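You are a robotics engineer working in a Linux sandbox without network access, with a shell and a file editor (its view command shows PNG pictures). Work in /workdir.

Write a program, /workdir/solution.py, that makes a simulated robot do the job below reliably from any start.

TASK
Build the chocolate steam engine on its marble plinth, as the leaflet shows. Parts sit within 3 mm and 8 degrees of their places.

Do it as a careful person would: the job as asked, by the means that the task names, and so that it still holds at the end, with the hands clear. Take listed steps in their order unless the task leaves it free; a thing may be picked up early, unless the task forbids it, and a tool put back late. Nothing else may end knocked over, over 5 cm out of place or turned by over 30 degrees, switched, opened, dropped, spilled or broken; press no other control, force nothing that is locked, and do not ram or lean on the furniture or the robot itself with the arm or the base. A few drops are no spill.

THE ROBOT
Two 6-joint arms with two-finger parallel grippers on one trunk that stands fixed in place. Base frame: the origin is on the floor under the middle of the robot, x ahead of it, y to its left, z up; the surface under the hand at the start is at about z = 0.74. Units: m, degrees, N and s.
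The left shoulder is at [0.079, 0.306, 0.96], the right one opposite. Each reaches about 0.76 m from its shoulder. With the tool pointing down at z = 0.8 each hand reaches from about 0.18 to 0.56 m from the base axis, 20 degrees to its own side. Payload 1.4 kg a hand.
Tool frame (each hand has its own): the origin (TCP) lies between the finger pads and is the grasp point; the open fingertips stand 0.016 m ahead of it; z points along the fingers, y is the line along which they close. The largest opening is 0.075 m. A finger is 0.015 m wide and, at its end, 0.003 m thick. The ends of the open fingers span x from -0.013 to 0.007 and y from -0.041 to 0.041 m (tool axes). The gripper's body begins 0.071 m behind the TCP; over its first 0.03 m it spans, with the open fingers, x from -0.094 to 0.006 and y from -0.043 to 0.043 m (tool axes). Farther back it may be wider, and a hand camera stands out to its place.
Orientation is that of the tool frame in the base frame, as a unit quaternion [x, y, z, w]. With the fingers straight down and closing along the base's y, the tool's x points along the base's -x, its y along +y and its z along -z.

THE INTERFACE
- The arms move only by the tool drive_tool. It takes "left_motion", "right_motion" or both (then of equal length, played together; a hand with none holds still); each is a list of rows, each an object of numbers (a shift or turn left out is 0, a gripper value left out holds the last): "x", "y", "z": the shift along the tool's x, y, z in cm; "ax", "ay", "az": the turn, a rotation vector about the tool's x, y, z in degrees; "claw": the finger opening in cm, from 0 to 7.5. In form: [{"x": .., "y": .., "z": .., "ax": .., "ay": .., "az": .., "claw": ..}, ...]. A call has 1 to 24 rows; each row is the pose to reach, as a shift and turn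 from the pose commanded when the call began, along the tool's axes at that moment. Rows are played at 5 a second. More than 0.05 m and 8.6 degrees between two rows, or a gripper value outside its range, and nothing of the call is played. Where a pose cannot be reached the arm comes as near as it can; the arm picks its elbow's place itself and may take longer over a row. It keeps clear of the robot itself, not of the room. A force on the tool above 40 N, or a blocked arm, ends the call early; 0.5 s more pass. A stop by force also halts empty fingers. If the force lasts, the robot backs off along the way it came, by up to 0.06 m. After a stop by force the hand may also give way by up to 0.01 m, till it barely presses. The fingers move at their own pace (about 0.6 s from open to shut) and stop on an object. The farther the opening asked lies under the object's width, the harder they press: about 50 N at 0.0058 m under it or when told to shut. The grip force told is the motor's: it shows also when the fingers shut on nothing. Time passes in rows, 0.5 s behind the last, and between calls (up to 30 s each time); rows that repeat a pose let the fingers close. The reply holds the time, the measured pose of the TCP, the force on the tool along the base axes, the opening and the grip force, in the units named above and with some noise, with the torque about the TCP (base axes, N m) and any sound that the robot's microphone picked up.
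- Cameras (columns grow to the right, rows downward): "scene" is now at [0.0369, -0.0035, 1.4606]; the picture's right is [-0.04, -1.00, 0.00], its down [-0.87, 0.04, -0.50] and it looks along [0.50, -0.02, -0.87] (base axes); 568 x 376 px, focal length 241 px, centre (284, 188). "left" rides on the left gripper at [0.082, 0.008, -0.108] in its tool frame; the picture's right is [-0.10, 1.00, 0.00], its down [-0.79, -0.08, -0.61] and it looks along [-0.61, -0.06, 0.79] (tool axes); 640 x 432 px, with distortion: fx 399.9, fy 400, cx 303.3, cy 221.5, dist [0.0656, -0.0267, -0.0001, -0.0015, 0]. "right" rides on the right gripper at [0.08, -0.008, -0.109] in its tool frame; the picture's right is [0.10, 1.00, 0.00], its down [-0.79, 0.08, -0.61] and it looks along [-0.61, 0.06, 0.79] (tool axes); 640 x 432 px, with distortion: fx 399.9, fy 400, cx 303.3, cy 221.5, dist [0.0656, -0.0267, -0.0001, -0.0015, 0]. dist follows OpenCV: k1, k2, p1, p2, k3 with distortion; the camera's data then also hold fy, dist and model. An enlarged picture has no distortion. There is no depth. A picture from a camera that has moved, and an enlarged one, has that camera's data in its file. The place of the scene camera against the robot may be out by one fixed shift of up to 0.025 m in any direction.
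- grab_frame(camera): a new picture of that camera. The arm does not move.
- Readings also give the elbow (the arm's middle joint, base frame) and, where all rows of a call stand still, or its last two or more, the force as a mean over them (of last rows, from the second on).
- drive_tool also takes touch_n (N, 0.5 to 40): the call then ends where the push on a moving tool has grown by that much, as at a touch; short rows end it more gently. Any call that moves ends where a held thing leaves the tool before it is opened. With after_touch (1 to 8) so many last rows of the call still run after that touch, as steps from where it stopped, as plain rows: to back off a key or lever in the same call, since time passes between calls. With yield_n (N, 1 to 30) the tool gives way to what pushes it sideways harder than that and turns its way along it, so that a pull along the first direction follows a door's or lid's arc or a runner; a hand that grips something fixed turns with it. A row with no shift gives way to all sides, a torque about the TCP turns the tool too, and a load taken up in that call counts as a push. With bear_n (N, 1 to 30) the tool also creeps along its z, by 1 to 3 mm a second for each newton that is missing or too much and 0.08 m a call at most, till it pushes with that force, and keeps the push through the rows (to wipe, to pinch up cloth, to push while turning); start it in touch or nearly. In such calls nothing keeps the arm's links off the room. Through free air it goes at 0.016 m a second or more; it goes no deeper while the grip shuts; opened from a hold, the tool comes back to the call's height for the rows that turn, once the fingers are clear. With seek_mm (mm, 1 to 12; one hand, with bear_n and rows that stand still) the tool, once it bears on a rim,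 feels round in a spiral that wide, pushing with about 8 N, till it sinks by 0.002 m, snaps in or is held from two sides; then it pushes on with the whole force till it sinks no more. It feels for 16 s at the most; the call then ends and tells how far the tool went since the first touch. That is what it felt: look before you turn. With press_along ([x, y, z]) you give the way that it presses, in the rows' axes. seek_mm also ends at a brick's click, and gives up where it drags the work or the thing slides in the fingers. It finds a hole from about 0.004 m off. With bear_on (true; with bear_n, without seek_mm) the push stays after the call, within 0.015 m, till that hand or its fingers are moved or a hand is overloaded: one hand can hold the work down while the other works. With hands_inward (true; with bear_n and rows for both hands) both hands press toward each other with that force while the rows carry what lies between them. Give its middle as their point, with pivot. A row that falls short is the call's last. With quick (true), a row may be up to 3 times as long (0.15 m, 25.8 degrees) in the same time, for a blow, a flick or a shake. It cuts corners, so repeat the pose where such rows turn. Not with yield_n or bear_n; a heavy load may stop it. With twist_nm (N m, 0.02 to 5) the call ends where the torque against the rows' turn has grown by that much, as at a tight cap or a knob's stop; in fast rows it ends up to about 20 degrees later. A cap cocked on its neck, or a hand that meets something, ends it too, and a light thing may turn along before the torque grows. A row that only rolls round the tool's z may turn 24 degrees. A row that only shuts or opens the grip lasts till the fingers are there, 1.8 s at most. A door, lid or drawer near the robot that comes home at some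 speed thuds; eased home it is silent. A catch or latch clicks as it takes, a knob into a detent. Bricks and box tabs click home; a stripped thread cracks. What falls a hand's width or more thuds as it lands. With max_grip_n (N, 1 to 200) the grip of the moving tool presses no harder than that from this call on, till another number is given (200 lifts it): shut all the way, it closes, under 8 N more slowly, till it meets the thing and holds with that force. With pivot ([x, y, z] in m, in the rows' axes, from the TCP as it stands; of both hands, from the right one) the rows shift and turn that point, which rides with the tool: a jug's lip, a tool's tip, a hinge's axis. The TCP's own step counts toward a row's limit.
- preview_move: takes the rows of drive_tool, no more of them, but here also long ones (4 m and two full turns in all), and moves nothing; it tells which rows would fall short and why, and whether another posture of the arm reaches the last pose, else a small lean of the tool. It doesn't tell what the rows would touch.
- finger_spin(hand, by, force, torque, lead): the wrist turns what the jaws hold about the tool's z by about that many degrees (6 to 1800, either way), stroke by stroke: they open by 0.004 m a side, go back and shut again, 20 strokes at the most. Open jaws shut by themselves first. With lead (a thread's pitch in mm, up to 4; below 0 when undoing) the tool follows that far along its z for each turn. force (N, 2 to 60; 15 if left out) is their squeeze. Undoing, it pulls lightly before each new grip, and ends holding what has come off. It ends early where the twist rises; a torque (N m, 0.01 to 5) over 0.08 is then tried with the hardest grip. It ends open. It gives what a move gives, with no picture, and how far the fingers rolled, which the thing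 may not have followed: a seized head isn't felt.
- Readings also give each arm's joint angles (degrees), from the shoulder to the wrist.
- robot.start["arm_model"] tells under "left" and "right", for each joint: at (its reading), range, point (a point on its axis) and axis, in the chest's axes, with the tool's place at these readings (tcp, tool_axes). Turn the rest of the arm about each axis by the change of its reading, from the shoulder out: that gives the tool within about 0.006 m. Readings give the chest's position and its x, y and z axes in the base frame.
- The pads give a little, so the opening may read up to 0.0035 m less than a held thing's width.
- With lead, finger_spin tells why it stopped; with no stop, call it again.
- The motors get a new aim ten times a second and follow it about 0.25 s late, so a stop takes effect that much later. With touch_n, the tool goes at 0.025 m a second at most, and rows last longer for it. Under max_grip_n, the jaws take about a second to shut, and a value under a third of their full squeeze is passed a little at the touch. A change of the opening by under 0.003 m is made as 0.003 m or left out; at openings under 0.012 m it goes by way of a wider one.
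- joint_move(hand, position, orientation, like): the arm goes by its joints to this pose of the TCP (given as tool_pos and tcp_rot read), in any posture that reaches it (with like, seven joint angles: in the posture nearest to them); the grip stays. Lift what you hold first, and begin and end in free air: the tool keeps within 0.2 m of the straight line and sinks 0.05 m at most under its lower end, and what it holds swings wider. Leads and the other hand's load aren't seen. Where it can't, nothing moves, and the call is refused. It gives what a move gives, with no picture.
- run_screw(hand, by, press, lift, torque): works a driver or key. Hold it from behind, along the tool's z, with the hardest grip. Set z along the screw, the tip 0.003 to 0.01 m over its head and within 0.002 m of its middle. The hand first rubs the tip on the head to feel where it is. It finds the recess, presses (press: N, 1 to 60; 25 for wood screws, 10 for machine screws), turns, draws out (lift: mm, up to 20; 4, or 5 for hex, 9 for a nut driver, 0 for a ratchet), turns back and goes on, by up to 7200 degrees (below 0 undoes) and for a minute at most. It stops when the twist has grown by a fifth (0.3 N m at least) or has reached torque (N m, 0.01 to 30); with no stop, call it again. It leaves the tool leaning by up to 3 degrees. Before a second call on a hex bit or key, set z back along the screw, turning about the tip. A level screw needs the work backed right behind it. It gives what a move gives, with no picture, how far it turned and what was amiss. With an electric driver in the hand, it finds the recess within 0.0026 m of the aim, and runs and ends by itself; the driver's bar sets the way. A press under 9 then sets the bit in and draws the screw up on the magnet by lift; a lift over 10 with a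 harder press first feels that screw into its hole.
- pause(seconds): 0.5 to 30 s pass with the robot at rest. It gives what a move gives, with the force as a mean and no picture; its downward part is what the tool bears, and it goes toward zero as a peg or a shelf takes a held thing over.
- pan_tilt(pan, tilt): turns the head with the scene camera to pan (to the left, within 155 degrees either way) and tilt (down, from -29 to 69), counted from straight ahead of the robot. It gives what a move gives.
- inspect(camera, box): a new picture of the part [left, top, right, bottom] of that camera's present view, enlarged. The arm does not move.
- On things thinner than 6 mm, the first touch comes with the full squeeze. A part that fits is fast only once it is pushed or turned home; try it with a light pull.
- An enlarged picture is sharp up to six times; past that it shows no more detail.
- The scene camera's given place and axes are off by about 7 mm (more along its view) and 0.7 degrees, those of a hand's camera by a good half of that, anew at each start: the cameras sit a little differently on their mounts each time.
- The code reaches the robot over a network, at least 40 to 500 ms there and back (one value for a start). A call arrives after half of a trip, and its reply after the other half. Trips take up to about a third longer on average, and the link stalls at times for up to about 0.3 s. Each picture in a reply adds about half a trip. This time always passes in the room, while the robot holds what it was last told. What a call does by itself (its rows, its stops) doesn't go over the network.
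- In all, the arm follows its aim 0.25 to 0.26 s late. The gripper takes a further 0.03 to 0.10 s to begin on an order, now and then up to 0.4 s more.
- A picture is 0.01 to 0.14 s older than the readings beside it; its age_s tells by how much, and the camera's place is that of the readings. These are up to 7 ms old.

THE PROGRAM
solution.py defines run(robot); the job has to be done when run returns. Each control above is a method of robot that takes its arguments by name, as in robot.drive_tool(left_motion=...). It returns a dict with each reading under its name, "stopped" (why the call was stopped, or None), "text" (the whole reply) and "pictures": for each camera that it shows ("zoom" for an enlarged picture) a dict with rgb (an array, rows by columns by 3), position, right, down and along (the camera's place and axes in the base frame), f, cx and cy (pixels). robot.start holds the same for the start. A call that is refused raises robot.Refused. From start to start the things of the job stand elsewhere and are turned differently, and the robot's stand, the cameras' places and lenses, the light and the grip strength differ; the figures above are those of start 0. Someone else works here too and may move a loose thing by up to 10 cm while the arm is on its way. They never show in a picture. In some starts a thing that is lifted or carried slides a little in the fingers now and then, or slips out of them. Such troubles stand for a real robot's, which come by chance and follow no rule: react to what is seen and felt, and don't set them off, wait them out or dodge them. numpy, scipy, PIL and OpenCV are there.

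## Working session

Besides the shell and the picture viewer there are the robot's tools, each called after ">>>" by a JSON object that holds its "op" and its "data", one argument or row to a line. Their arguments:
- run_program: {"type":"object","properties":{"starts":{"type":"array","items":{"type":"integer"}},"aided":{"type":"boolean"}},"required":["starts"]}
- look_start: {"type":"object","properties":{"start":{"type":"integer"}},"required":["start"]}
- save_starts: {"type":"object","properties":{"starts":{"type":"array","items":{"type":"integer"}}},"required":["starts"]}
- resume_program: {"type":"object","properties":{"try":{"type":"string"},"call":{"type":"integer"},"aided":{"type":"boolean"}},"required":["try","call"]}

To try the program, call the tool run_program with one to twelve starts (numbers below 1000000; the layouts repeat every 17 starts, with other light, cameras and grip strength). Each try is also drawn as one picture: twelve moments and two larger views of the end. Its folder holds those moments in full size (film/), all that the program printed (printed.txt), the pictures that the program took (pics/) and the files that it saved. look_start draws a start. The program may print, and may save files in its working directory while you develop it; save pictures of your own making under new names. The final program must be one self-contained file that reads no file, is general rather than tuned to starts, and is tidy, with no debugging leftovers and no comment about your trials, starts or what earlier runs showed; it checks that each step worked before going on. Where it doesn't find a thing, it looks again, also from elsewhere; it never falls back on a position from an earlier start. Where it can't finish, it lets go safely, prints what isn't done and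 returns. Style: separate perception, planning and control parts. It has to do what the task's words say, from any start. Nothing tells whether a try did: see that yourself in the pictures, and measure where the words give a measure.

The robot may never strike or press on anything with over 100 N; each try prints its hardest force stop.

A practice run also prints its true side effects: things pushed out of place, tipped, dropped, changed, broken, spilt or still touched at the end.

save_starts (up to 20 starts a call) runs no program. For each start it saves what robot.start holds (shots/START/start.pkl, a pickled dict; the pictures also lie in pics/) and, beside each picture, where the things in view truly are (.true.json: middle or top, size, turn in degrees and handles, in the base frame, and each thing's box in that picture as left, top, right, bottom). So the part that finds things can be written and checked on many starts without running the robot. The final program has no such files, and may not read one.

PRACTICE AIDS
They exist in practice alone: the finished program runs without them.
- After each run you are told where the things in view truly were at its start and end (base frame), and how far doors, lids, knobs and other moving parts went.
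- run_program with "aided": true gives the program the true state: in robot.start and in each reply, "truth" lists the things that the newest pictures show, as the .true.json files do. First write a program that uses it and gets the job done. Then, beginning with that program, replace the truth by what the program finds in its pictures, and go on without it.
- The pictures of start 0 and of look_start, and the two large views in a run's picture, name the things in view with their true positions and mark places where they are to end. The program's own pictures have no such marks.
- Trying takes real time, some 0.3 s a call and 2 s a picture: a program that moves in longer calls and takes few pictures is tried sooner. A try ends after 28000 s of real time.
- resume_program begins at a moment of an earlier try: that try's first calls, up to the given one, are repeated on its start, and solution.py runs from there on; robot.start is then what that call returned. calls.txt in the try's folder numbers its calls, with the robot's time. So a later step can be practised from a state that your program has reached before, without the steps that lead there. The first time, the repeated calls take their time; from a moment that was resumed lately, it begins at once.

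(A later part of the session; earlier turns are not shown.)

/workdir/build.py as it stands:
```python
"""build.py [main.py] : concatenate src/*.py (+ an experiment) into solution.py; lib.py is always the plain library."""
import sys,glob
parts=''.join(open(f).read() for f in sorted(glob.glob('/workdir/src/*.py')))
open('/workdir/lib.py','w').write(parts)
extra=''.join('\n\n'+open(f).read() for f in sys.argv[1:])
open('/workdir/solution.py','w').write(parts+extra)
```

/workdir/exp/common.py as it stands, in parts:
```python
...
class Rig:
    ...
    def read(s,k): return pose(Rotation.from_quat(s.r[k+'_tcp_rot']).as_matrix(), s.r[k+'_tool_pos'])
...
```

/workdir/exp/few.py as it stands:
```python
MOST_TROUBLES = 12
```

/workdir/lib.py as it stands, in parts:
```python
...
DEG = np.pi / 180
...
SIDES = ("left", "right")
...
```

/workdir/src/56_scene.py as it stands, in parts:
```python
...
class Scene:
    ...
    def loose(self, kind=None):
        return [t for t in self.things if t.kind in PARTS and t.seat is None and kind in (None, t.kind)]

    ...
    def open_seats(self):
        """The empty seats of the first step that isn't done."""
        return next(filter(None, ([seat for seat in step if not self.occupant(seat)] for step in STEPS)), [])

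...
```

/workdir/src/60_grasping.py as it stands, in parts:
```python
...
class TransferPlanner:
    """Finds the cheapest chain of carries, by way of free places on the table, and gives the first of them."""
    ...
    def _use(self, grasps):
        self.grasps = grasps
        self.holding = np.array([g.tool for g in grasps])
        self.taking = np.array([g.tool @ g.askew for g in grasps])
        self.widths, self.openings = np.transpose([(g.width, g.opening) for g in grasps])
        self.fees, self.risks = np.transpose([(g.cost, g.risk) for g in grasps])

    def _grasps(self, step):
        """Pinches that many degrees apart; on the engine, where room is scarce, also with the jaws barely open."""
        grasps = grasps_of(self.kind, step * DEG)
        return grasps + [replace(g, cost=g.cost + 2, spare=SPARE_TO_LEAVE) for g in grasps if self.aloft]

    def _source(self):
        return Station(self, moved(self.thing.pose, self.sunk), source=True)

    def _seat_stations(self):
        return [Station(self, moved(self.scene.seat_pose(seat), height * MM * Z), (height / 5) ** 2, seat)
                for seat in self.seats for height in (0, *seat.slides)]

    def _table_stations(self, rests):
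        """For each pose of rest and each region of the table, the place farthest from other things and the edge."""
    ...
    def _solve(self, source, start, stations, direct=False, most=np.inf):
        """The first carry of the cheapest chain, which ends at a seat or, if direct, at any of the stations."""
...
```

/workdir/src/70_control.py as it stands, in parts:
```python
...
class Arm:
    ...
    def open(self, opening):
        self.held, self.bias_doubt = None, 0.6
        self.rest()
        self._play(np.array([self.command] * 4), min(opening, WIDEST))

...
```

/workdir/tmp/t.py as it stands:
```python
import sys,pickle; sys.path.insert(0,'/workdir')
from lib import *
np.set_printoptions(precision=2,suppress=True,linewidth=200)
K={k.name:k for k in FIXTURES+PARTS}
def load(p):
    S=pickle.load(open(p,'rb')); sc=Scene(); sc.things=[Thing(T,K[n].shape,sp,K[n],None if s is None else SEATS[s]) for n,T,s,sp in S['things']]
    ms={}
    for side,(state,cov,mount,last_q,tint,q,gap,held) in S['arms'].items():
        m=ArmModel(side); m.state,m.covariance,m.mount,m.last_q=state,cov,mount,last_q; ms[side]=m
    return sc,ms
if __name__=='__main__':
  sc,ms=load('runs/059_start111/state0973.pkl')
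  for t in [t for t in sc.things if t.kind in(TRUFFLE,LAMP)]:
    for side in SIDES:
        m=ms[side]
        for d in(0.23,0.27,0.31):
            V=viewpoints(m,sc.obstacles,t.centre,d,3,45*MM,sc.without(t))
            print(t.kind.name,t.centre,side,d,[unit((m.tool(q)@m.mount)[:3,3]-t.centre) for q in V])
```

```bash
cd /workdir && python3 build.py && cat > tmp/u.py <<'E'
import sys,time,resource; __name__='x'; exec(open('tmp/t.py').read())
for p,name in (('runs/060_start118/state0290.pkl','footplate'),('runs/060_start118/state0390.pkl','boiler'),('runs/060_start118/state0479.pkl','cab'),('runs/060_start118/state0109.pkl','wheelset'),('runs/061_start118/state0436.pkl','roof')):
    sc,ms=load(p); models=[ms[s] for s in SIDES]; k=K[name]
    t=sc.loose(k)[0]; pl=TransferPlanner(sc,models,t,[s for s in sc.open_seats() if s.kind is k])
    rests=list(k.rests(k.downs,30*DEG)); t0=time.process_time()
    pl._use(pl._grasps(5)); t1=time.process_time(); src=pl._source(); st=pl._seat_stations()+pl._table_stations(np.concatenate(rests)); t2=time.process_time()
    p=pl._solve(src,None,st)
    print(name,len(pl.grasps),len(st),p and round(p.cost,1),round(t1-t0),round(t2-t1),round(time.process_time()-t2),resource.getrusage(0).ru_maxrss//1000,'MB',flush=True)
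E
timeout 570 python3 -c "exec(open('tmp/u.py').read())"
```

```text
footplate 2825 371 5.9 1 1 1 278 MB
boiler 5102 900 5.7 3 13 3 748 MB
cab 2946 608 3.2 1 6 2 748 MB
wheelset 620 119 0.0 0 1 1 748 MB
roof 2304 415 None 0 1 1 748 MB
```

```bash
cd /workdir && python3 build.py exp/dbg.py exp/few.py && awk 'length>120{print FILENAME": "FNR": "length}' src/*.py
```

```text
(no output)
```

>>> {"op": "run_program", "data": {
  "starts": [126,127,128,129,130,131,135,138]
}}

```text
start 126: the program ran to its end; ended at 1702 s after 1161 calls; force stops 0; side effects: none; picture: runs/064_start126/film.png
truly, at the start (base frame, m): marble track plinth middle [0.517, 0.033, 0.774], turned -7.0 degrees; chocolate wheelset middle [0.489, 0.54, 0.757], turned -34.0 degrees; chocolate wheelset middle [0.532, 0.151, 0.757], turned -87.0 degrees; chocolate wheelset middle [0.424, 0.432, 0.757], turned -156.0 degrees; chocolate footplate middle [0.392, 0.241, 0.749], turned -121.0 degrees; chocolate boiler middle [0.777, 0.425, 0.773], turned -116.0 degrees; chocolate funnel middle [0.589, -0.346, 0.764], turned -7.0 degrees; steam dome middle [0.654, -0.309, 0.757], turned 105.0 degrees; sand dome middle [0.512, -0.076, 0.748], turned -89.0 degrees; chocolate lamp middle [0.452, -0.104, 0.75], turned 73.0 degrees; chocolate cab middle [0.723, 0.035, 0.768], turned 22.0 degrees; cab roof middle [0.745, 0.307, 0.755], turned -16.0 degrees; coal bunker middle [0.496, -0.254, 0.758], turned 71.0 degrees; coal truffle middle [0.779, -0.38, 0.752], turned -91.0 degrees; coal truffle middle [0.511, -0.18, 0.758], turned 157.0 degrees; parts board middle [0.641, 0.342, 0.745], turned -91.0 degrees
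truly, at the end (base frame, m): marble track plinth middle [0.485, 0.032, 0.774], turned 12.0 degrees; chocolate wheelset middle [0.541, 0.044, 0.782], turned 12.0 degrees; chocolate wheelset middle [0.431, 0.02, 0.782], turned 12.0 degrees; chocolate wheelset middle [0.478, 0.031, 0.782], turned -168.0 degrees; chocolate footplate middle [0.481, 0.031, 0.81], turned 12.0 degrees; chocolate boiler middle [0.452, 0.025, 0.838], turned 12.0 degrees; chocolate funnel middle [0.42, 0.019, 0.876], turned 34.0 degrees; steam dome middle [0.45, 0.025, 0.869], turned 117.0 degrees; sand dome middle [0.479, 0.031, 0.866], turned -92.0 degrees; chocolate lamp middle [0.394, 0.013, 0.82], turned -49.0 degrees; chocolate cab middle [0.522, 0.039, 0.838], turned 12.0 degrees; cab roof middle [0.522, 0.039, 0.869], turned -168.0 degrees; coal bunker middle [0.563, 0.048, 0.822], turned 12.0 degrees; coal truffle middle [0.565, 0.035, 0.835], turned -49.0 degrees; coal truffle middle [0.561, 0.061, 0.835], turned 173.0 degrees
The engine is built.

start 127: the program ran to its end; ended at 1292 s after 914 calls; force stops 0; side effects: none; picture: runs/064_start127/film.png
truly, at the start (base frame, m): marble track plinth middle [0.376, 0.22, 0.774], turned -4.0 degrees; chocolate wheelset middle [0.63, 0.294, 0.757], turned -79.0 degrees; chocolate wheelset middle [0.41, 0.507, 0.757], turned -132.0 degrees; chocolate footplate middle [0.595, 0.638, 0.754], turned 74.0 degrees; chocolate boiler middle [0.712, 0.552, 0.774], turned 70.0 degrees; chocolate funnel middle [0.327, 0.071, 0.758], turned -144.0 degrees; steam dome middle [0.511, 0.044, 0.757], turned -34.0 degrees; sand dome middle [0.661, 0.271, 0.748], turned -131.0 degrees; chocolate lamp middle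 [0.651, -0.051, 0.756], turned 62.0 degrees; chocolate cab middle [0.578, 0.206, 0.768], turned -74.0 degrees; cab roof middle [0.463, 0.373, 0.749], turned 0.0 degrees; coal bunker middle [0.519, -0.308, 0.752], turned 135.0 degrees; coal truffle middle [0.485, -0.028, 0.758], turned 25.0 degrees; coal truffle middle [0.514, 0.092, 0.758], turned -179.0 degrees; parts board middle [0.592, -0.026, 0.743], turned -92.0 degrees
truly, at the end (base frame, m): marble track plinth middle [0.376, 0.22, 0.774], turned -4.0 degrees; chocolate wheelset middle [0.32, 0.224, 0.782], turned 175.0 degrees; chocolate wheelset middle [0.368, 0.22, 0.782], turned 176.0 degrees; chocolate wheelset middle [0.432, 0.215, 0.782], turned 175.0 degrees; chocolate footplate middle [0.372, 0.221, 0.81], turned -4.0 degrees; chocolate boiler middle [0.343, 0.223, 0.838], turned -4.0 degrees; chocolate funnel middle [0.311, 0.225, 0.876], turned 49.0 degrees; steam dome middle [0.341, 0.222, 0.869], turned -128.0 degrees; sand dome middle [0.37, 0.221, 0.866], turned -180.0 degrees; chocolate lamp middle [0.283, 0.228, 0.82], turned -107.0 degrees; chocolate cab middle [0.415, 0.218, 0.838], turned -4.0 degrees; cab roof middle [0.414, 0.218, 0.869], turned -4.0 degrees; coal bunker middle [0.455, 0.214, 0.822], turned -4.0 degrees; coal truffle middle [0.453, 0.203, 0.835], turned 125.0 degrees; coal truffle middle [0.454, 0.226, 0.835], turned 176.0 degrees
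The engine is built.

start 128: the program ran to its end; ended at 2587 s after 1607 calls; force stops 0; side effects: none; picture: runs/064_start128/film.png
truly, at the start (base frame, m): marble track plinth middle [0.393, 0.166, 0.774], turned 6.0 degrees; chocolate wheelset middle [0.737, 0.466, 0.757], turned 117.0 degrees; chocolate wheelset middle [0.422, 0.483, 0.763], turned -5.0 degrees; chocolate wheelset middle [0.404, 0.321, 0.76], turned -90.0 degrees; chocolate footplate middle [0.534, 0.437, 0.755], turned -83.0 degrees; chocolate boiler middle [0.581, 0.136, 0.768], turned 93.0 degrees; chocolate funnel middle [0.47, -0.275, 0.764], turned 60.0 degrees; steam dome middle [0.728, -0.137, 0.751], turned 49.0 degrees; sand dome middle [0.372, -0.216, 0.751], turned 23.0 degrees; chocolate lamp middle [0.451, -0.027, 0.75], turned -164.0 degrees; chocolate cab middle [0.472, 0.04, 0.768], turned 39.0 degrees; cab roof middle [0.638, 0.452, 0.755], turned -78.0 degrees; coal bunker middle [0.453, -0.123, 0.758], turned -175.0 degrees; coal truffle middle [0.552, -0.005, 0.752], turned 85.0 degrees; coal truffle middle [0.442, -0.344, 0.758], turned -95.0 degrees; parts board middle [0.535, 0.433, 0.745], turned -83.0 degrees
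truly, at the end (base frame, m): marble track plinth middle [0.393, 0.166, 0.774], turned 6.0 degrees; chocolate wheelset middle [0.386, 0.165, 0.782], turned -174.0 degrees; chocolate wheelset middle [0.449, 0.172, 0.782], turned 6.0 degrees; chocolate wheelset middle [0.338, 0.16, 0.782], turned -174.0 degrees; chocolate footplate middle [0.388, 0.166, 0.81], turned 6.0 degrees; chocolate boiler middle [0.358, 0.163, 0.838], turned 5.0 degrees; chocolate funnel middle [0.326, 0.16, 0.876], turned 103.0 degrees; steam dome middle [0.356, 0.163, 0.869], turned -78.0 degrees; sand dome middle [0.385, 0.166, 0.866], turned 22.0 degrees; chocolate lamp middle [0.299, 0.157, 0.82], turned -23.0 degrees; chocolate cab middle [0.432, 0.17, 0.838], turned -174.0 degrees; cab roof middle [0.589, 0.178, 0.749], turned 180.0 degrees; coal bunker middle [0.471, 0.173, 0.822], turned -174.0 degrees; coal truffle middle [0.472, 0.187, 0.835], turned -48.0 degrees; coal truffle middle [0.475, 0.16, 0.835], turned -146.0 degrees
Trouble: the engine is not where it was.
Trouble: the truffle doesn't sit in its place.
Trouble: the roof doesn't sit in its place.
Trouble: the truffle is out of reach.
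Trouble: the left arm doesn't get where it should.
Trouble: the cab doesn't sit in its place.
Trouble: the truffle is out of reach.
Trouble: the truffle is out of reach.
Trouble: the truffle is out of reach.
Trouble: the truffle is out of reach.
Trouble: the truffle is out of reach.
Trouble: the truffle is not where it was.
Not in place: truffle, roof.

start 129: the program ran to its end; ended at 2029 s after 1049 calls; force stops 0; side effects: none; picture: runs/064_start129/film.png
truly, at the start (base frame, m): marble track plinth middle [0.482, 0.037, 0.774], turned -93.0 degrees; chocolate wheelset middle [0.37, 0.12, 0.757], turned 48.0 degrees; chocolate wheelset middle [0.519, 0.424, 0.763], turned 0.0 degrees; chocolate wheelset middle [0.28, 0.4, 0.757], turned 148.0 degrees; chocolate footplate middle [0.634, 0.207, 0.755], turned 86.0 degrees; chocolate boiler middle [0.742, 0.397, 0.768], turned -53.0 degrees; chocolate funnel middle [0.476, -0.438, 0.751], turned -167.0 degrees; steam dome middle [0.27, -0.232, 0.751], turned -17.0 degrees; sand dome middle [0.354, -0.159, 0.748], turned 162.0 degrees; chocolate lamp middle [0.638, -0.099, 0.75], turned -14.0 degrees; cab roof middle [0.336, 0.513, 0.749], turned -173.0 degrees; coal bunker middle [0.622, -0.02, 0.752], turned 108.0 degrees; coal truffle middle [0.506, -0.258, 0.758], turned 139.0 degrees; coal truffle middle [0.599, -0.241, 0.758], turned 107.0 degrees; parts board middle [0.52, -0.284, 0.743], turned -88.0 degrees; parts board middle [0.55, 0.323, 0.745], turned -86.0 degrees
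truly, at the end (base frame, m): marble track plinth middle [0.482, 0.037, 0.774], turned -93.0 degrees; chocolate wheelset middle [0.48, -0.02, 0.782], turned 87.0 degrees; chocolate wheelset middle [0.485, 0.092, 0.782], turned 87.0 degrees; chocolate wheelset middle [0.482, 0.045, 0.782], turned -92.0 degrees; chocolate footplate middle [0.483, 0.041, 0.81], turned -93.0 degrees; chocolate boiler middle [0.484, 0.07, 0.838], turned -93.0 degrees; chocolate funnel middle [0.476, -0.438, 0.751], turned -167.0 degrees; steam dome middle [0.27, -0.232, 0.751], turned -17.0 degrees; sand dome middle [0.354, -0.159, 0.748], turned 162.0 degrees; chocolate cab middle [0.841, -0.17, 0.77], turned 158.0 degrees; cab roof middle [0.336, 0.513, 0.749], turned -173.0 degrees; coal bunker middle [0.479, -0.042, 0.822], turned 87.0 degrees; coal truffle middle [0.506, -0.258, 0.758], turned 139.0 degrees; coal truffle middle [0.599, -0.241, 0.758], turned 107.0 degrees
Trouble: the fingers have not closed squarely on the cab.
Trouble: the cab doesn't get any nearer to its place.
Trouble: the cab doesn't get any nearer to its place.
Trouble: the cab doesn't get any nearer to its place.
Trouble: the cab doesn't get any nearer to its place.
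Trouble: the cab doesn't get any nearer to its place.
Trouble: the cab doesn't get any nearer to its place.
Trouble: the cab doesn't get any nearer to its place.
Trouble: the cab doesn't get any nearer to its place.
Trouble: the cab doesn't get any nearer to its place.
Trouble: the cab doesn't get any nearer to its place.
Trouble: the cab doesn't get any nearer to its place.
Not in place: cab, lamp, funnel, steam dome, sand dome, truffle, truffle, roof.

start 130: the program ran to its end; ended at 1797 s after 980 calls; force stops 0; side effects: none; picture: runs/064_start130/film.png
truly, at the start (base frame, m): marble track plinth middle [0.399, 0.14, 0.774], turned -121.0 degrees; chocolate wheelset middle [0.309, 0.476, 0.757], turned -120.0 degrees; chocolate wheelset middle [0.631, 0.397, 0.763], turned 81.0 degrees; chocolate wheelset middle [0.633, 0.227, 0.757], turned 157.0 degrees; chocolate footplate middle [0.533, 0.436, 0.755], turned -91.0 degrees; chocolate boiler middle [0.688, 0.514, 0.772], turned 157.0 degrees; chocolate funnel middle [0.47, -0.151, 0.764], turned -169.0 degrees; steam dome middle [0.503, -0.27, 0.757], turned 38.0 degrees; sand dome middle [0.335, -0.13, 0.748], turned -164.0 degrees; chocolate lamp middle [0.345, -0.054, 0.75], turned 158.0 degrees; chocolate cab middle [0.54, -0.129, 0.774], turned -102.0 degrees; cab roof middle [0.708, 0.361, 0.749], turned -166.0 degrees; coal bunker middle [0.406, -0.198, 0.758], turned -88.0 degrees; coal truffle middle [0.382, -0.079, 0.749], turned 83.0 degrees; coal truffle middle [0.585, 0.042, 0.752], turned 55.0 degrees; parts board middle [0.533, 0.432, 0.745], turned -91.0 degrees
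truly, at the end (base frame, m): marble track plinth middle [0.399, 0.14, 0.774], turned -121.0 degrees; chocolate wheelset middle [0.404, 0.146, 0.782], turned -121.0 degrees; chocolate wheelset middle [0.43, 0.188, 0.782], turned 59.0 degrees; chocolate wheelset middle [0.37, 0.092, 0.782], turned 58.0 degrees; chocolate footplate middle [0.402, 0.144, 0.81], turned -121.0 degrees; chocolate boiler middle [0.417, 0.17, 0.838], turned -121.0 degrees; chocolate funnel middle [0.434, 0.198, 0.876], turned -157.0 degrees; steam dome middle [0.418, 0.171, 0.869], turned 81.0 degrees; sand dome middle [0.403, 0.148, 0.866], turned 59.0 degrees; chocolate cab middle [0.38, 0.108, 0.838], turned -123.0 degrees; cab roof middle [0.379, 0.108, 0.869], turned -123.0 degrees; coal bunker middle [0.36, 0.073, 0.822], turned -121.0 degrees; coal truffle middle [0.348, 0.08, 0.835], turned -102.0 degrees; coal truffle middle [0.37, 0.067, 0.835], turned 144.0 degrees
Trouble: the roof has slipped out of the fingers.
The engine is built.

start 131: the program ran to its end; ended at 1168 s after 910 calls; force stops 0; side effects: none; picture: runs/064_start131/film.png
truly, at the start (base frame, m): marble track plinth middle [0.355, 0.141, 0.774], turned -96.0 degrees; chocolate wheelset middle [0.466, 0.627, 0.757], turned -146.0 degrees; chocolate wheelset middle [0.632, 0.316, 0.76], turned -151.0 degrees; chocolate wheelset middle [0.393, 0.577, 0.76], turned 94.0 degrees; chocolate footplate middle [0.662, 0.477, 0.755], turned 11.0 degrees; chocolate boiler middle [0.334, 0.351, 0.768], turned -122.0 degrees; chocolate funnel middle [0.525, -0.05, 0.764], turned -123.0 degrees; steam dome middle [0.403, -0.106, 0.757], turned -87.0 degrees; sand dome middle [0.461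, -0.031, 0.749], turned 176.0 degrees; chocolate lamp middle [0.506, -0.204, 0.756], turned 0.0 degrees; chocolate cab middle [0.511, 0.092, 0.768], turned 52.0 degrees; cab roof middle [0.608, 0.167, 0.749], turned 112.0 degrees; coal bunker middle [0.522, -0.284, 0.758], turned -89.0 degrees; coal truffle middle [0.643, -0.253, 0.752], turned -86.0 degrees; coal truffle middle [0.353, -0.269, 0.758], turned -37.0 degrees; parts board middle [0.53, 0.445, 0.745], turned -90.0 degrees
truly, at the end (base frame, m): marble track plinth middle [0.355, 0.141, 0.774], turned -96.0 degrees; chocolate wheelset middle [0.355, 0.15, 0.782], turned 84.0 degrees; chocolate wheelset middle [0.36, 0.198, 0.782], turned 85.0 degrees; chocolate wheelset middle [0.349, 0.087, 0.782], turned -96.0 degrees; chocolate footplate middle [0.355, 0.146, 0.81], turned -95.0 degrees; chocolate boiler middle [0.358, 0.175, 0.838], turned -95.0 degrees; chocolate funnel middle [0.36, 0.208, 0.876], turned -112.0 degrees; steam dome middle [0.358, 0.177, 0.869], turned 118.0 degrees; sand dome middle [0.355, 0.149, 0.866], turned 131.0 degrees; chocolate cab middle [0.351, 0.103, 0.838], turned -95.0 degrees; cab roof middle [0.351, 0.103, 0.869], turned 85.0 degrees; coal bunker middle [0.348, 0.063, 0.822], turned -95.0 degrees; coal truffle middle [0.36, 0.062, 0.835], turned 103.0 degrees; coal truffle middle [0.335, 0.064, 0.835], turned 18.0 degrees
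The engine is built.

start 135: the program ran to its end; ended at 1613 s after 1139 calls; force stops 0; side effects: none; picture: runs/064_start135/film.png
truly, at the start (base frame, m): marble track plinth middle [0.54, 0.028, 0.774], turned 175.0 degrees; chocolate wheelset middle [0.592, 0.103, 0.757], turned 68.0 degrees; chocolate wheelset middle [0.34, 0.289, 0.757], turned -155.0 degrees; chocolate wheelset middle [0.387, 0.392, 0.757], turned -94.0 degrees; chocolate footplate middle [0.572, 0.361, 0.755], turned 86.0 degrees; chocolate boiler middle [0.714, 0.345, 0.773], turned 166.0 degrees; chocolate funnel middle [0.708, -0.287, 0.751], turned 103.0 degrees; steam dome middle [0.742, -0.31, 0.751], turned 152.0 degrees; sand dome middle [0.557, -0.459, 0.748], turned 11.0 degrees; chocolate lamp middle [0.348, -0.295, 0.75], turned 129.0 degrees; chocolate cab middle [0.433, -0.41, 0.773], turned -57.0 degrees; cab roof middle [0.792, 0.232, 0.749], turned 16.0 degrees; coal bunker middle [0.553, -0.383, 0.758], turned -69.0 degrees; coal truffle middle [0.549, -0.238, 0.758], turned -30.0 degrees; coal truffle middle [0.432, -0.099, 0.752], turned -75.0 degrees; parts board middle [0.576, 0.284, 0.745], turned -87.0 degrees
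truly, at the end (base frame, m): marble track plinth middle [0.517, 0.054, 0.774], turned 151.0 degrees; chocolate wheelset middle [0.565, 0.027, 0.782], turned -29.0 degrees; chocolate wheelset middle [0.467, 0.081, 0.782], turned 151.0 degrees; chocolate wheelset middle [0.525, 0.05, 0.782], turned 151.0 degrees; chocolate footplate middle [0.519, 0.052, 0.81], turned 151.0 degrees; chocolate boiler middle [0.545, 0.037, 0.838], turned 151.0 degrees; chocolate funnel middle [0.574, 0.022, 0.876], turned -164.0 degrees; steam dome middle [0.547, 0.035, 0.869], turned 168.0 degrees; sand dome middle [0.522, 0.051, 0.866], turned 87.0 degrees; chocolate cab middle [0.482, 0.072, 0.838], turned -29.0 degrees; cab roof middle [0.481, 0.072, 0.869], turned -29.0 degrees; coal bunker middle [0.447, 0.092, 0.822], turned -29.0 degrees; coal truffle middle [0.442, 0.08, 0.835], turned 30.0 degrees; coal truffle middle [0.452, 0.103, 0.835], turned -44.0 degrees
The engine is built.

start 138: the program ran to its end; ended at 1717 s after 988 calls; force stops 0; side effects: none; picture: runs/064_start138/film.png
truly, at the start (base frame, m): marble track plinth middle [0.478, 0.095, 0.774], turned 92.0 degrees; chocolate wheelset middle [0.498, 0.376, 0.763], turned 31.0 degrees; chocolate wheelset middle [0.596, 0.446, 0.763], turned -179.0 degrees; chocolate wheelset middle [0.345, 0.466, 0.757], turned 163.0 degrees; chocolate footplate middle [0.76, 0.412, 0.754], turned -171.0 degrees; chocolate boiler middle [0.387, 0.284, 0.768], turned 93.0 degrees; chocolate funnel middle [0.531, -0.181, 0.764], turned -173.0 degrees; steam dome middle [0.535, -0.42, 0.751], turned -57.0 degrees; sand dome middle [0.493, -0.07, 0.754], turned 54.0 degrees; chocolate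 lamp middle [0.515, -0.328, 0.756], turned -120.0 degrees; chocolate cab middle [0.46, -0.153, 0.771], turned 115.0 degrees; cab roof middle [0.638, 0.517, 0.755], turned -94.0 degrees; coal bunker middle [0.753, -0.148, 0.756], turned -117.0 degrees; parts board middle [0.608, -0.194, 0.743], turned -89.0 degrees; parts board middle [0.603, 0.398, 0.745], turned -90.0 degrees
truly, at the end (base frame, m): marble track plinth middle [0.478, 0.095, 0.774], turned 92.0 degrees; chocolate wheelset middle [0.478, 0.086, 0.782], turned -88.0 degrees; chocolate wheelset middle [0.475, 0.152, 0.782], turned 93.0 degrees; chocolate wheelset middle [0.48, 0.038, 0.782], turned 92.0 degrees; chocolate footplate middle [0.478, 0.09, 0.81], turned 92.0 degrees; chocolate boiler middle [0.48, 0.06, 0.838], turned 92.0 degrees; chocolate funnel middle [0.481, 0.028, 0.876], turned -172.0 degrees; steam dome middle [0.479, 0.059, 0.869], turned -130.0 degrees; chocolate cab middle [0.477, 0.133, 0.838], turned 91.0 degrees; cab roof middle [0.478, 0.133, 0.869], turned -89.0 degrees; coal bunker middle [0.476, 0.173, 0.822], turned -89.0 degrees; coal truffle middle [0.488, 0.174, 0.835], turned -179.0 degrees; coal truffle middle [0.464, 0.172, 0.835], turned -93.0 degrees
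The engine is built.
```

```bash
cd /workdir; grep -E "TROUBLE|STOP|SOUND|CRASH|PLAN|SEATED|CLOSE|STROKE|PRESS|SURVEY" runs/064_start129/log.txt | cut -c1-175 | awk -F'[][]' '$2+0>=330' | head -50;  grep -E "PLAN cab|STROKE" runs/059_start112/log.txt | cut -c1-175
```

```text
[ 335] CLOSE gap 40.2 F 23.6 moved [2.1 -5.1 -1.8]
[ 340] PLAN boiler in hand -> l cost 0.8/0 w42 seat4 (463,85,848) 40v yaw-104 0s
[ 359] SEATED True boiler [0.7 -0.1 -0.] 0.1
[ 359] PLAN bunker (612,-9,739) 1^ yaw109 -> r cost 4.3/2 w32 seat5 (462,-31,836) 36v yaw178 from (607,-12,764) 37v yaw-149 2s
[ 380] CLOSE gap 32.1 F 8.9 moved [0.4 0.6 1.2]
[ 384] PLAN bunker in hand -> r cost 1.6/0 w33 seat5 (463,-32,834) 36v yaw177 0s
[ 407] SEATED True bunker [0.4 0. 0.1] 0.4
[ 407] PLAN cab (806,-209,739) 1^ yaw150 -> r cost 24.1/15 w48 table (537,-487,798) 66v yaw150 from (783,-198,797) 70v yaw114 4s
[ 425] PLAN cab (801,-211,736) 0^ yaw152 -> r cost 20.2/12 w48 table (540,-488,796) 63v yaw150 from (779,-202,791) 68v yaw117 2s
[ 448] CLOSE gap 3.0 F 21.2 moved [-1.6 0.4 0.2]
[ 450] TROUBLE the fingers have not closed squarely on the cab
[ 460] SURVEY82 missing []
[ 460] PLAN cab (829,-158,740) 5^ yaw162 -> None 11s
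[ 464] PLAN cab (819,-160,737) 3^ yaw160 -> None 11s
[ 464] STROKE cab (819,-160,737) 3^ yaw160 r 782 (787,-169,800) 75v yaw100 tip [-17.9 -3.3 30.5] q [4.6 90.7 33.8 -19.8 5.3 87.7] pull [-28.7 -34.7 0.]
[ 475] PRESS -2.5 went [-0.6 -0.6 -2.9] F=[-1. -0. 2.]
[ 487] PLAN cab (827,-167,737) 4^ yaw154 -> None 12s
[ 492] PLAN cab (829,-167,737) 4^ yaw154 -> None 11s
[ 492] STROKE cab (829,-167,737) 4^ yaw154 r 792 (791,-177,800) 75v yaw100 tip [-25.7 -4.4 31.5] q [4. 91.9 31.2 -18.4 5.3 87.7] pull [-39.1 -22.3 0.]
[ 502] PRESS -2.5 went [-1. -0.1 -2.9] F=[0. 0. 2.]
[ 513] PLAN cab (826,-165,737) 3^ yaw154 -> None 11s
[ 518] PLAN cab (828,-167,738) 3^ yaw154 -> None 11s
[ 518] STROKE cab (828,-167,738) 3^ yaw154 r 788 (791,-177,800) 75v yaw100 tip [-22.3 -3.8 29.5] q [4.1 92. 31.2 -18.4 5.3 87.7] pull [-39.1 -22.3 0.]
[ 528] PRESS -2.5 went [-0.8 -0.2 -3.6] F=[-0. 0. 3.]
[ 539] PLAN cab (827,-167,738) 3^ yaw154 -> None 11s
[ 544] PLAN cab (829,-168,738) 4^ yaw154 -> None 11s
[ 544] STROKE cab (829,-168,738) 4^ yaw154 r 789 (788,-178,798) 75v yaw100 tip [-25.5 -4.4 28.5] q [4. 90.7 34.3 -20.3 5.3 87.7] pull [-39.1 -22.3 0.]
[ 554] PRESS -2.5 went [-0.5 -0.7 -1.6] F=[2. 0. 1.]
[ 565] PLAN cab (826,-164,737) 3^ yaw154 -> None 11s
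[ 571] PLAN cab (828,-167,738) 3^ yaw154 -> None 11s
[ 571] STROKE cab (828,-167,738) 3^ yaw154 r 789 (791,-177,800) 75v yaw100 tip [-22.3 -3.8 29.5] q [4. 92.1 31. -18.4 5.3 87.7] pull [-39.1 -22.3 0.]
[ 581] PRESS -2.5 went [-0.7 -0.5 -2.6] F=[1. 0. 2.]
[ 592] PLAN cab (826,-168,737) 3^ yaw154 -> None 11s
[ 597] PLAN cab (828,-168,738) 3^ yaw154 -> None 11s
[ 597] STROKE cab (828,-168,738) 3^ yaw154 r 788 (791,-177,800) 75v yaw100 tip [-22.3 -3.8 29.5] q [4. 92. 31.3 -18.6 5.3 87.7] pull [-39.1 -22.3 0.]
[ 607] PRESS -2.5 went [-0.3 -0.4 -1.4] F=[-2. -1. 3.]
[ 619] PLAN cab (829,-160,738) 3^ yaw158 -> None 11s
[ 624] PLAN cab (832,-161,738) 3^ yaw158 -> None 11s
[ 624] STROKE cab (832,-161,738) 3^ yaw158 r 794 (793,-171,799) 75v yaw100 tip [-24.4 -4.3 29.5] q [4.5 94.8 25.5 -15.7 5.3 87.8] pull [-38.9 -22.6 0.]
[ 634] PRESS -2.5 went [-0.5 -0.7 -1.9] F=[0. 2. 2.]
[ 645] PLAN cab (828,-158,737) 3^ yaw158 -> None 11s
[ 650] PLAN cab (831,-161,738) 3^ yaw158 -> None 11s
[ 650] STROKE cab (831,-161,738) 3^ yaw158 r 793 (793,-171,800) 75v yaw100 tip [-24.4 -4.3 29.5] q [4.5 94.1 26.9 -16.4 5.3 87.8] pull [-38.9 -22.6 0.]
[ 660] PRESS -2.5 went [-0.2 -0.9 -1.4] F=[2. 0. 2.]
[ 671] PLAN cab (829,-160,738) 3^ yaw158 -> None 11s
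[ 676] PLAN cab (832,-161,738) 3^ yaw158 -> None 11s
[ 676] STROKE cab (832,-161,738) 3^ yaw158 r 794 (794,-171,799) 75v yaw100 tip [-24.4 -4.3 29.5] q [4.5 95. 25.2 -15.5 5.3 87.8] pull [-38.9 -22.6 0.]
[ 686] PRESS -2.5 went [-0.6 -0.9 -3.2] F=[1. 0. 2.]
[ 697] TROUBLE the cab doesn't get any nearer to its place
[ 707] SURVEY119 missing []
[ 407] PLAN cab (810,-219,740) 1^ yaw148 -> r cost 23.2/14 w48 table (537,-487,798) 66v yaw150 from (787,-208,798) 70v yaw112 4s
[ 448] PLAN cab (829,-168,740) 6^ yaw161 -> None 5s
[ 452] PLAN cab (820,-167,737) 3^ yaw159 -> None 5s
[ 452] STROKE cab (820,-167,737) 3^ yaw159 r 776 (794,-175,798) 75v yaw100 tip [-12.1 -2.1 29.5] q [4.8 91.3 32.9 -19.7 5.4 87.6] pull [-29.1 -34.4 0.]
[ 474] PLAN cab (791,-201,736) 0^ yaw160 -> r cost 16.8/4 w48 table (537,-500,795) 66v yaw180 from (769,-194,792) 66v yaw161 2s
[ 503] PLAN cab (770,-198,740) 1^ yaw-2 -> r cost 11.8/2 w48 seat6 (476,-15,863) 57v yaw-93 from (750,-197,793) 58v yaw179 2s
[ 522] PLAN cab in hand -> r cost 7.8/0 w49 seat6 (476,-17,860) 57v yaw-93 1s
```

```bash
cd /workdir && grep -E "TROUBLE|STOP|SOUND|CRASH|PLAN|SEATED|LOWERED|CLOSE|STROKE|SURVEY|INSPECT|LOOKINTO|ENGINE|SLIDE|STRAI" runs/064_start128/log.txt | cut -c1-150 | awk -F'[][]' '$2+0>=700' | head -90
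```

```text
[ 702] LOWERED True [-0. -0.1 1.2] 0.2
[ 708] SEATED True sand dome [0.5 0. 0.] 0.2
[ 708] PLAN truffle (561,-12,740) 1^ yaw-0 -> l cost 4.4/2 w20 seat12 (474,185,853) 30v yaw-98 from (557,-13,764) 29v yaw30 1s
[ 733] CLOSE gap 18.1 F 5.4 moved [-0.4 -0.8 0.4]
[ 737] PLAN truffle in hand -> l cost 2.0/0 w20 seat12 (474,186,854) 29v yaw-98 0s
[ 762] LOWERED True [-0.5 -0.3 -0.2] 0.1
[ 781] SEATED True truffle [-0. 1.2 -0.] 0.4
[ 781] PLAN truffle (449,-353,746) 2^ yaw0 -> r cost 7.6/0 w20 table (439,16,760) 0v yaw120 from (449,-354,766) 2v yaw-90 2s
[ 800] CLOSE gap 18.1 F 4.6 moved [-0.2 1.2 -0.2]
[ 804] PLAN truffle in hand -> r cost 6.9/0 w20 table (439,16,761) 1v yaw120 2s
[ 824] PLAN truffle (440,16,739) 1^ yaw-150 -> l cost 3.3/1 w20 seat11 (477,156,854) 0v yaw142 from (440,15,764) 1v yaw45 1s
[ 843] CLOSE gap 17.8 F 3.8 moved [1.5 0.5 -0.3]
[ 847] PLAN truffle in hand -> l cost 1.1/0 w20 seat11 (476,157,854) 1v yaw142 0s
[ 869] LOWERED True [0.5 0.4 -0.4] 0.6
[ 888] SEATED True truffle [1.6 -0.2 -0.2] 0.3
[ 888] PLAN roof (640,444,749) 4^ yaw100 -> l cost 2.3/1 w48 seat13 (434,168,880) 30v yaw97 from (634,443,769) 34v yaw-170 0s
[ 905] CLOSE gap 46.7 F 13.2 moved [-1.5 1.4 -1.1]
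[ 909] PLAN roof in hand -> l cost 1.1/0 w48 seat13 (434,169,883) 29v yaw97 0s
[ 921] LOWERED True [0.6 0.2 0.7] 0.8
[ 927] SEATED True roof [0.2 -0.8 0.3] 0.4
[ 927] INSPECT
[ 946] SEATED True lamp [-0.6 -0.1 -0.] 0.1
[ 963] SEATED True truffle [-0.4 0.3 -0.1] 0.4
[ 976] SEATED True truffle [2. -0.3 0.1] 0.3
[ 976] STRAIGHTEN truffle [-1.7 1.8 -0.] 2.5
[ 986] SLIDE truffle left cost 8.7 w20+10 (474,184,851) 10v yaw-129
[1012] TROUBLE the engine is not where it was
[1022] ENGINE moved 0.0
[1022] SURVEY182 missing []
[1022] INSPECT
[1051] SEATED True truffle [-1.2 1.2 0.1] 0.1
[1067] SEATED False truffle [0.1 0. -0.2] 0.5
[1067] TROUBLE the truffle doesn't sit in its place
[1076] ENGINE moved 0.0
[1076] SURVEY194 missing ['truffle']
[1088] SEATED False roof [0.1 0.3 0.3] 0.8
[1088] TROUBLE the roof doesn't sit in its place
[1097] ENGINE moved 0.0
[1097] SURVEY198 missing ['roof', 'truffle']
[1097] INSPECT
[1131] SEATED True truffle [0. 1. 0.2] 0.3
[1131] PLAN truffle (449,162,825) 76v yaw-143 -> None 49s
[1147] PLAN truffle (448,160,820) 88v yaw-99 -> None 54s
[1147] TROUBLE the truffle is out of reach
[1157] ENGINE moved 0.0
[1157] SURVEY212 missing ['roof']
[1157] INSPECT
[1181] SEATED True lamp [0.4 -0.1 0.] 0.0
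[1198] SEATED True truffle [1.5 1.2 0.3] 0.3
[1198] STRAIGHTEN truffle [2.1 1.3 -0.] 2.5
[1207] SLIDE truffle left cost 5.3 w20+10 (478,182,852) 0v yaw-159
[1219] TROUBLE the left arm doesn't get where it should
[1231] ENGINE moved 0.0
[1231] SURVEY226 missing ['roof']
[1231] INSPECT
[1260] SEATED False cab [-4.8 -0.1 2.8] 7.5
[1260] TROUBLE the cab doesn't sit in its place
[1270] ENGINE moved 0.0
[1270] SURVEY235 missing ['roof']
[1270] INSPECT
[1309] SEATED True truffle [2.3 1. 0.] 0.5
[1309] PLAN cab (434,163,813) 7^ yaw-174 -> l cost 0.3/0 w48 seat6 (435,163,845) 0v yaw-174 from (429,163,848) 7v yaw-174 0s
[1342] CLOSE gap 47.5 F 13.9 moved [-1.1 0.9 -1.2]
[1346] PLAN cab in hand -> l cost 0.0/0 w48 seat6 (435,163,846) 1v yaw-174 0s
[1380] LOWERED True [-0.2 -0. 0.2] 0.1
[1386] SEATED True cab [1. -0.2 0.2] 0.1
[1386] PLAN truffle (448,157,821) 85v yaw-121 -> None 51s
[1403] PLAN truffle (449,159,823) 70v yaw-153 -> None 50s
[1403] TROUBLE the truffle is out of reach
[1414] ENGINE moved 0.0
[1414] SURVEY264 missing ['roof']
[1414] INSPECT
[1430] PLAN truffle (450,160,823) 70v yaw-153 -> None 51s
[1446] PLAN truffle (446,164,832) 67v yaw-153 -> None 50s
[1446] TROUBLE the truffle is out of reach
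[1456] ENGINE moved 0.0
[1456] SURVEY273 missing []
[1456] INSPECT
[1476] SEATED True truffle [2.9 -0.6 0.3] 0.7
[1476] PLAN truffle (446,164,832) 68v yaw-153 -> None 51s
[1492] PLAN truffle (443,164,835) 69v yaw-153 -> None 48s
[1492] TROUBLE the truffle is out of reach
[1503] ENGINE moved 0.0
[1503] SURVEY283 missing []
[1503] INSPECT
[1516] PLAN truffle (445,165,835) 69v yaw-153 -> None 47s
[1534] PLAN truffle (452,167,837) 77v yaw-139 -> None 45s
[1534] TROUBLE the truffle is out of reach
[1545] ENGINE moved 0.0
[1545] SURVEY291 missing []
```

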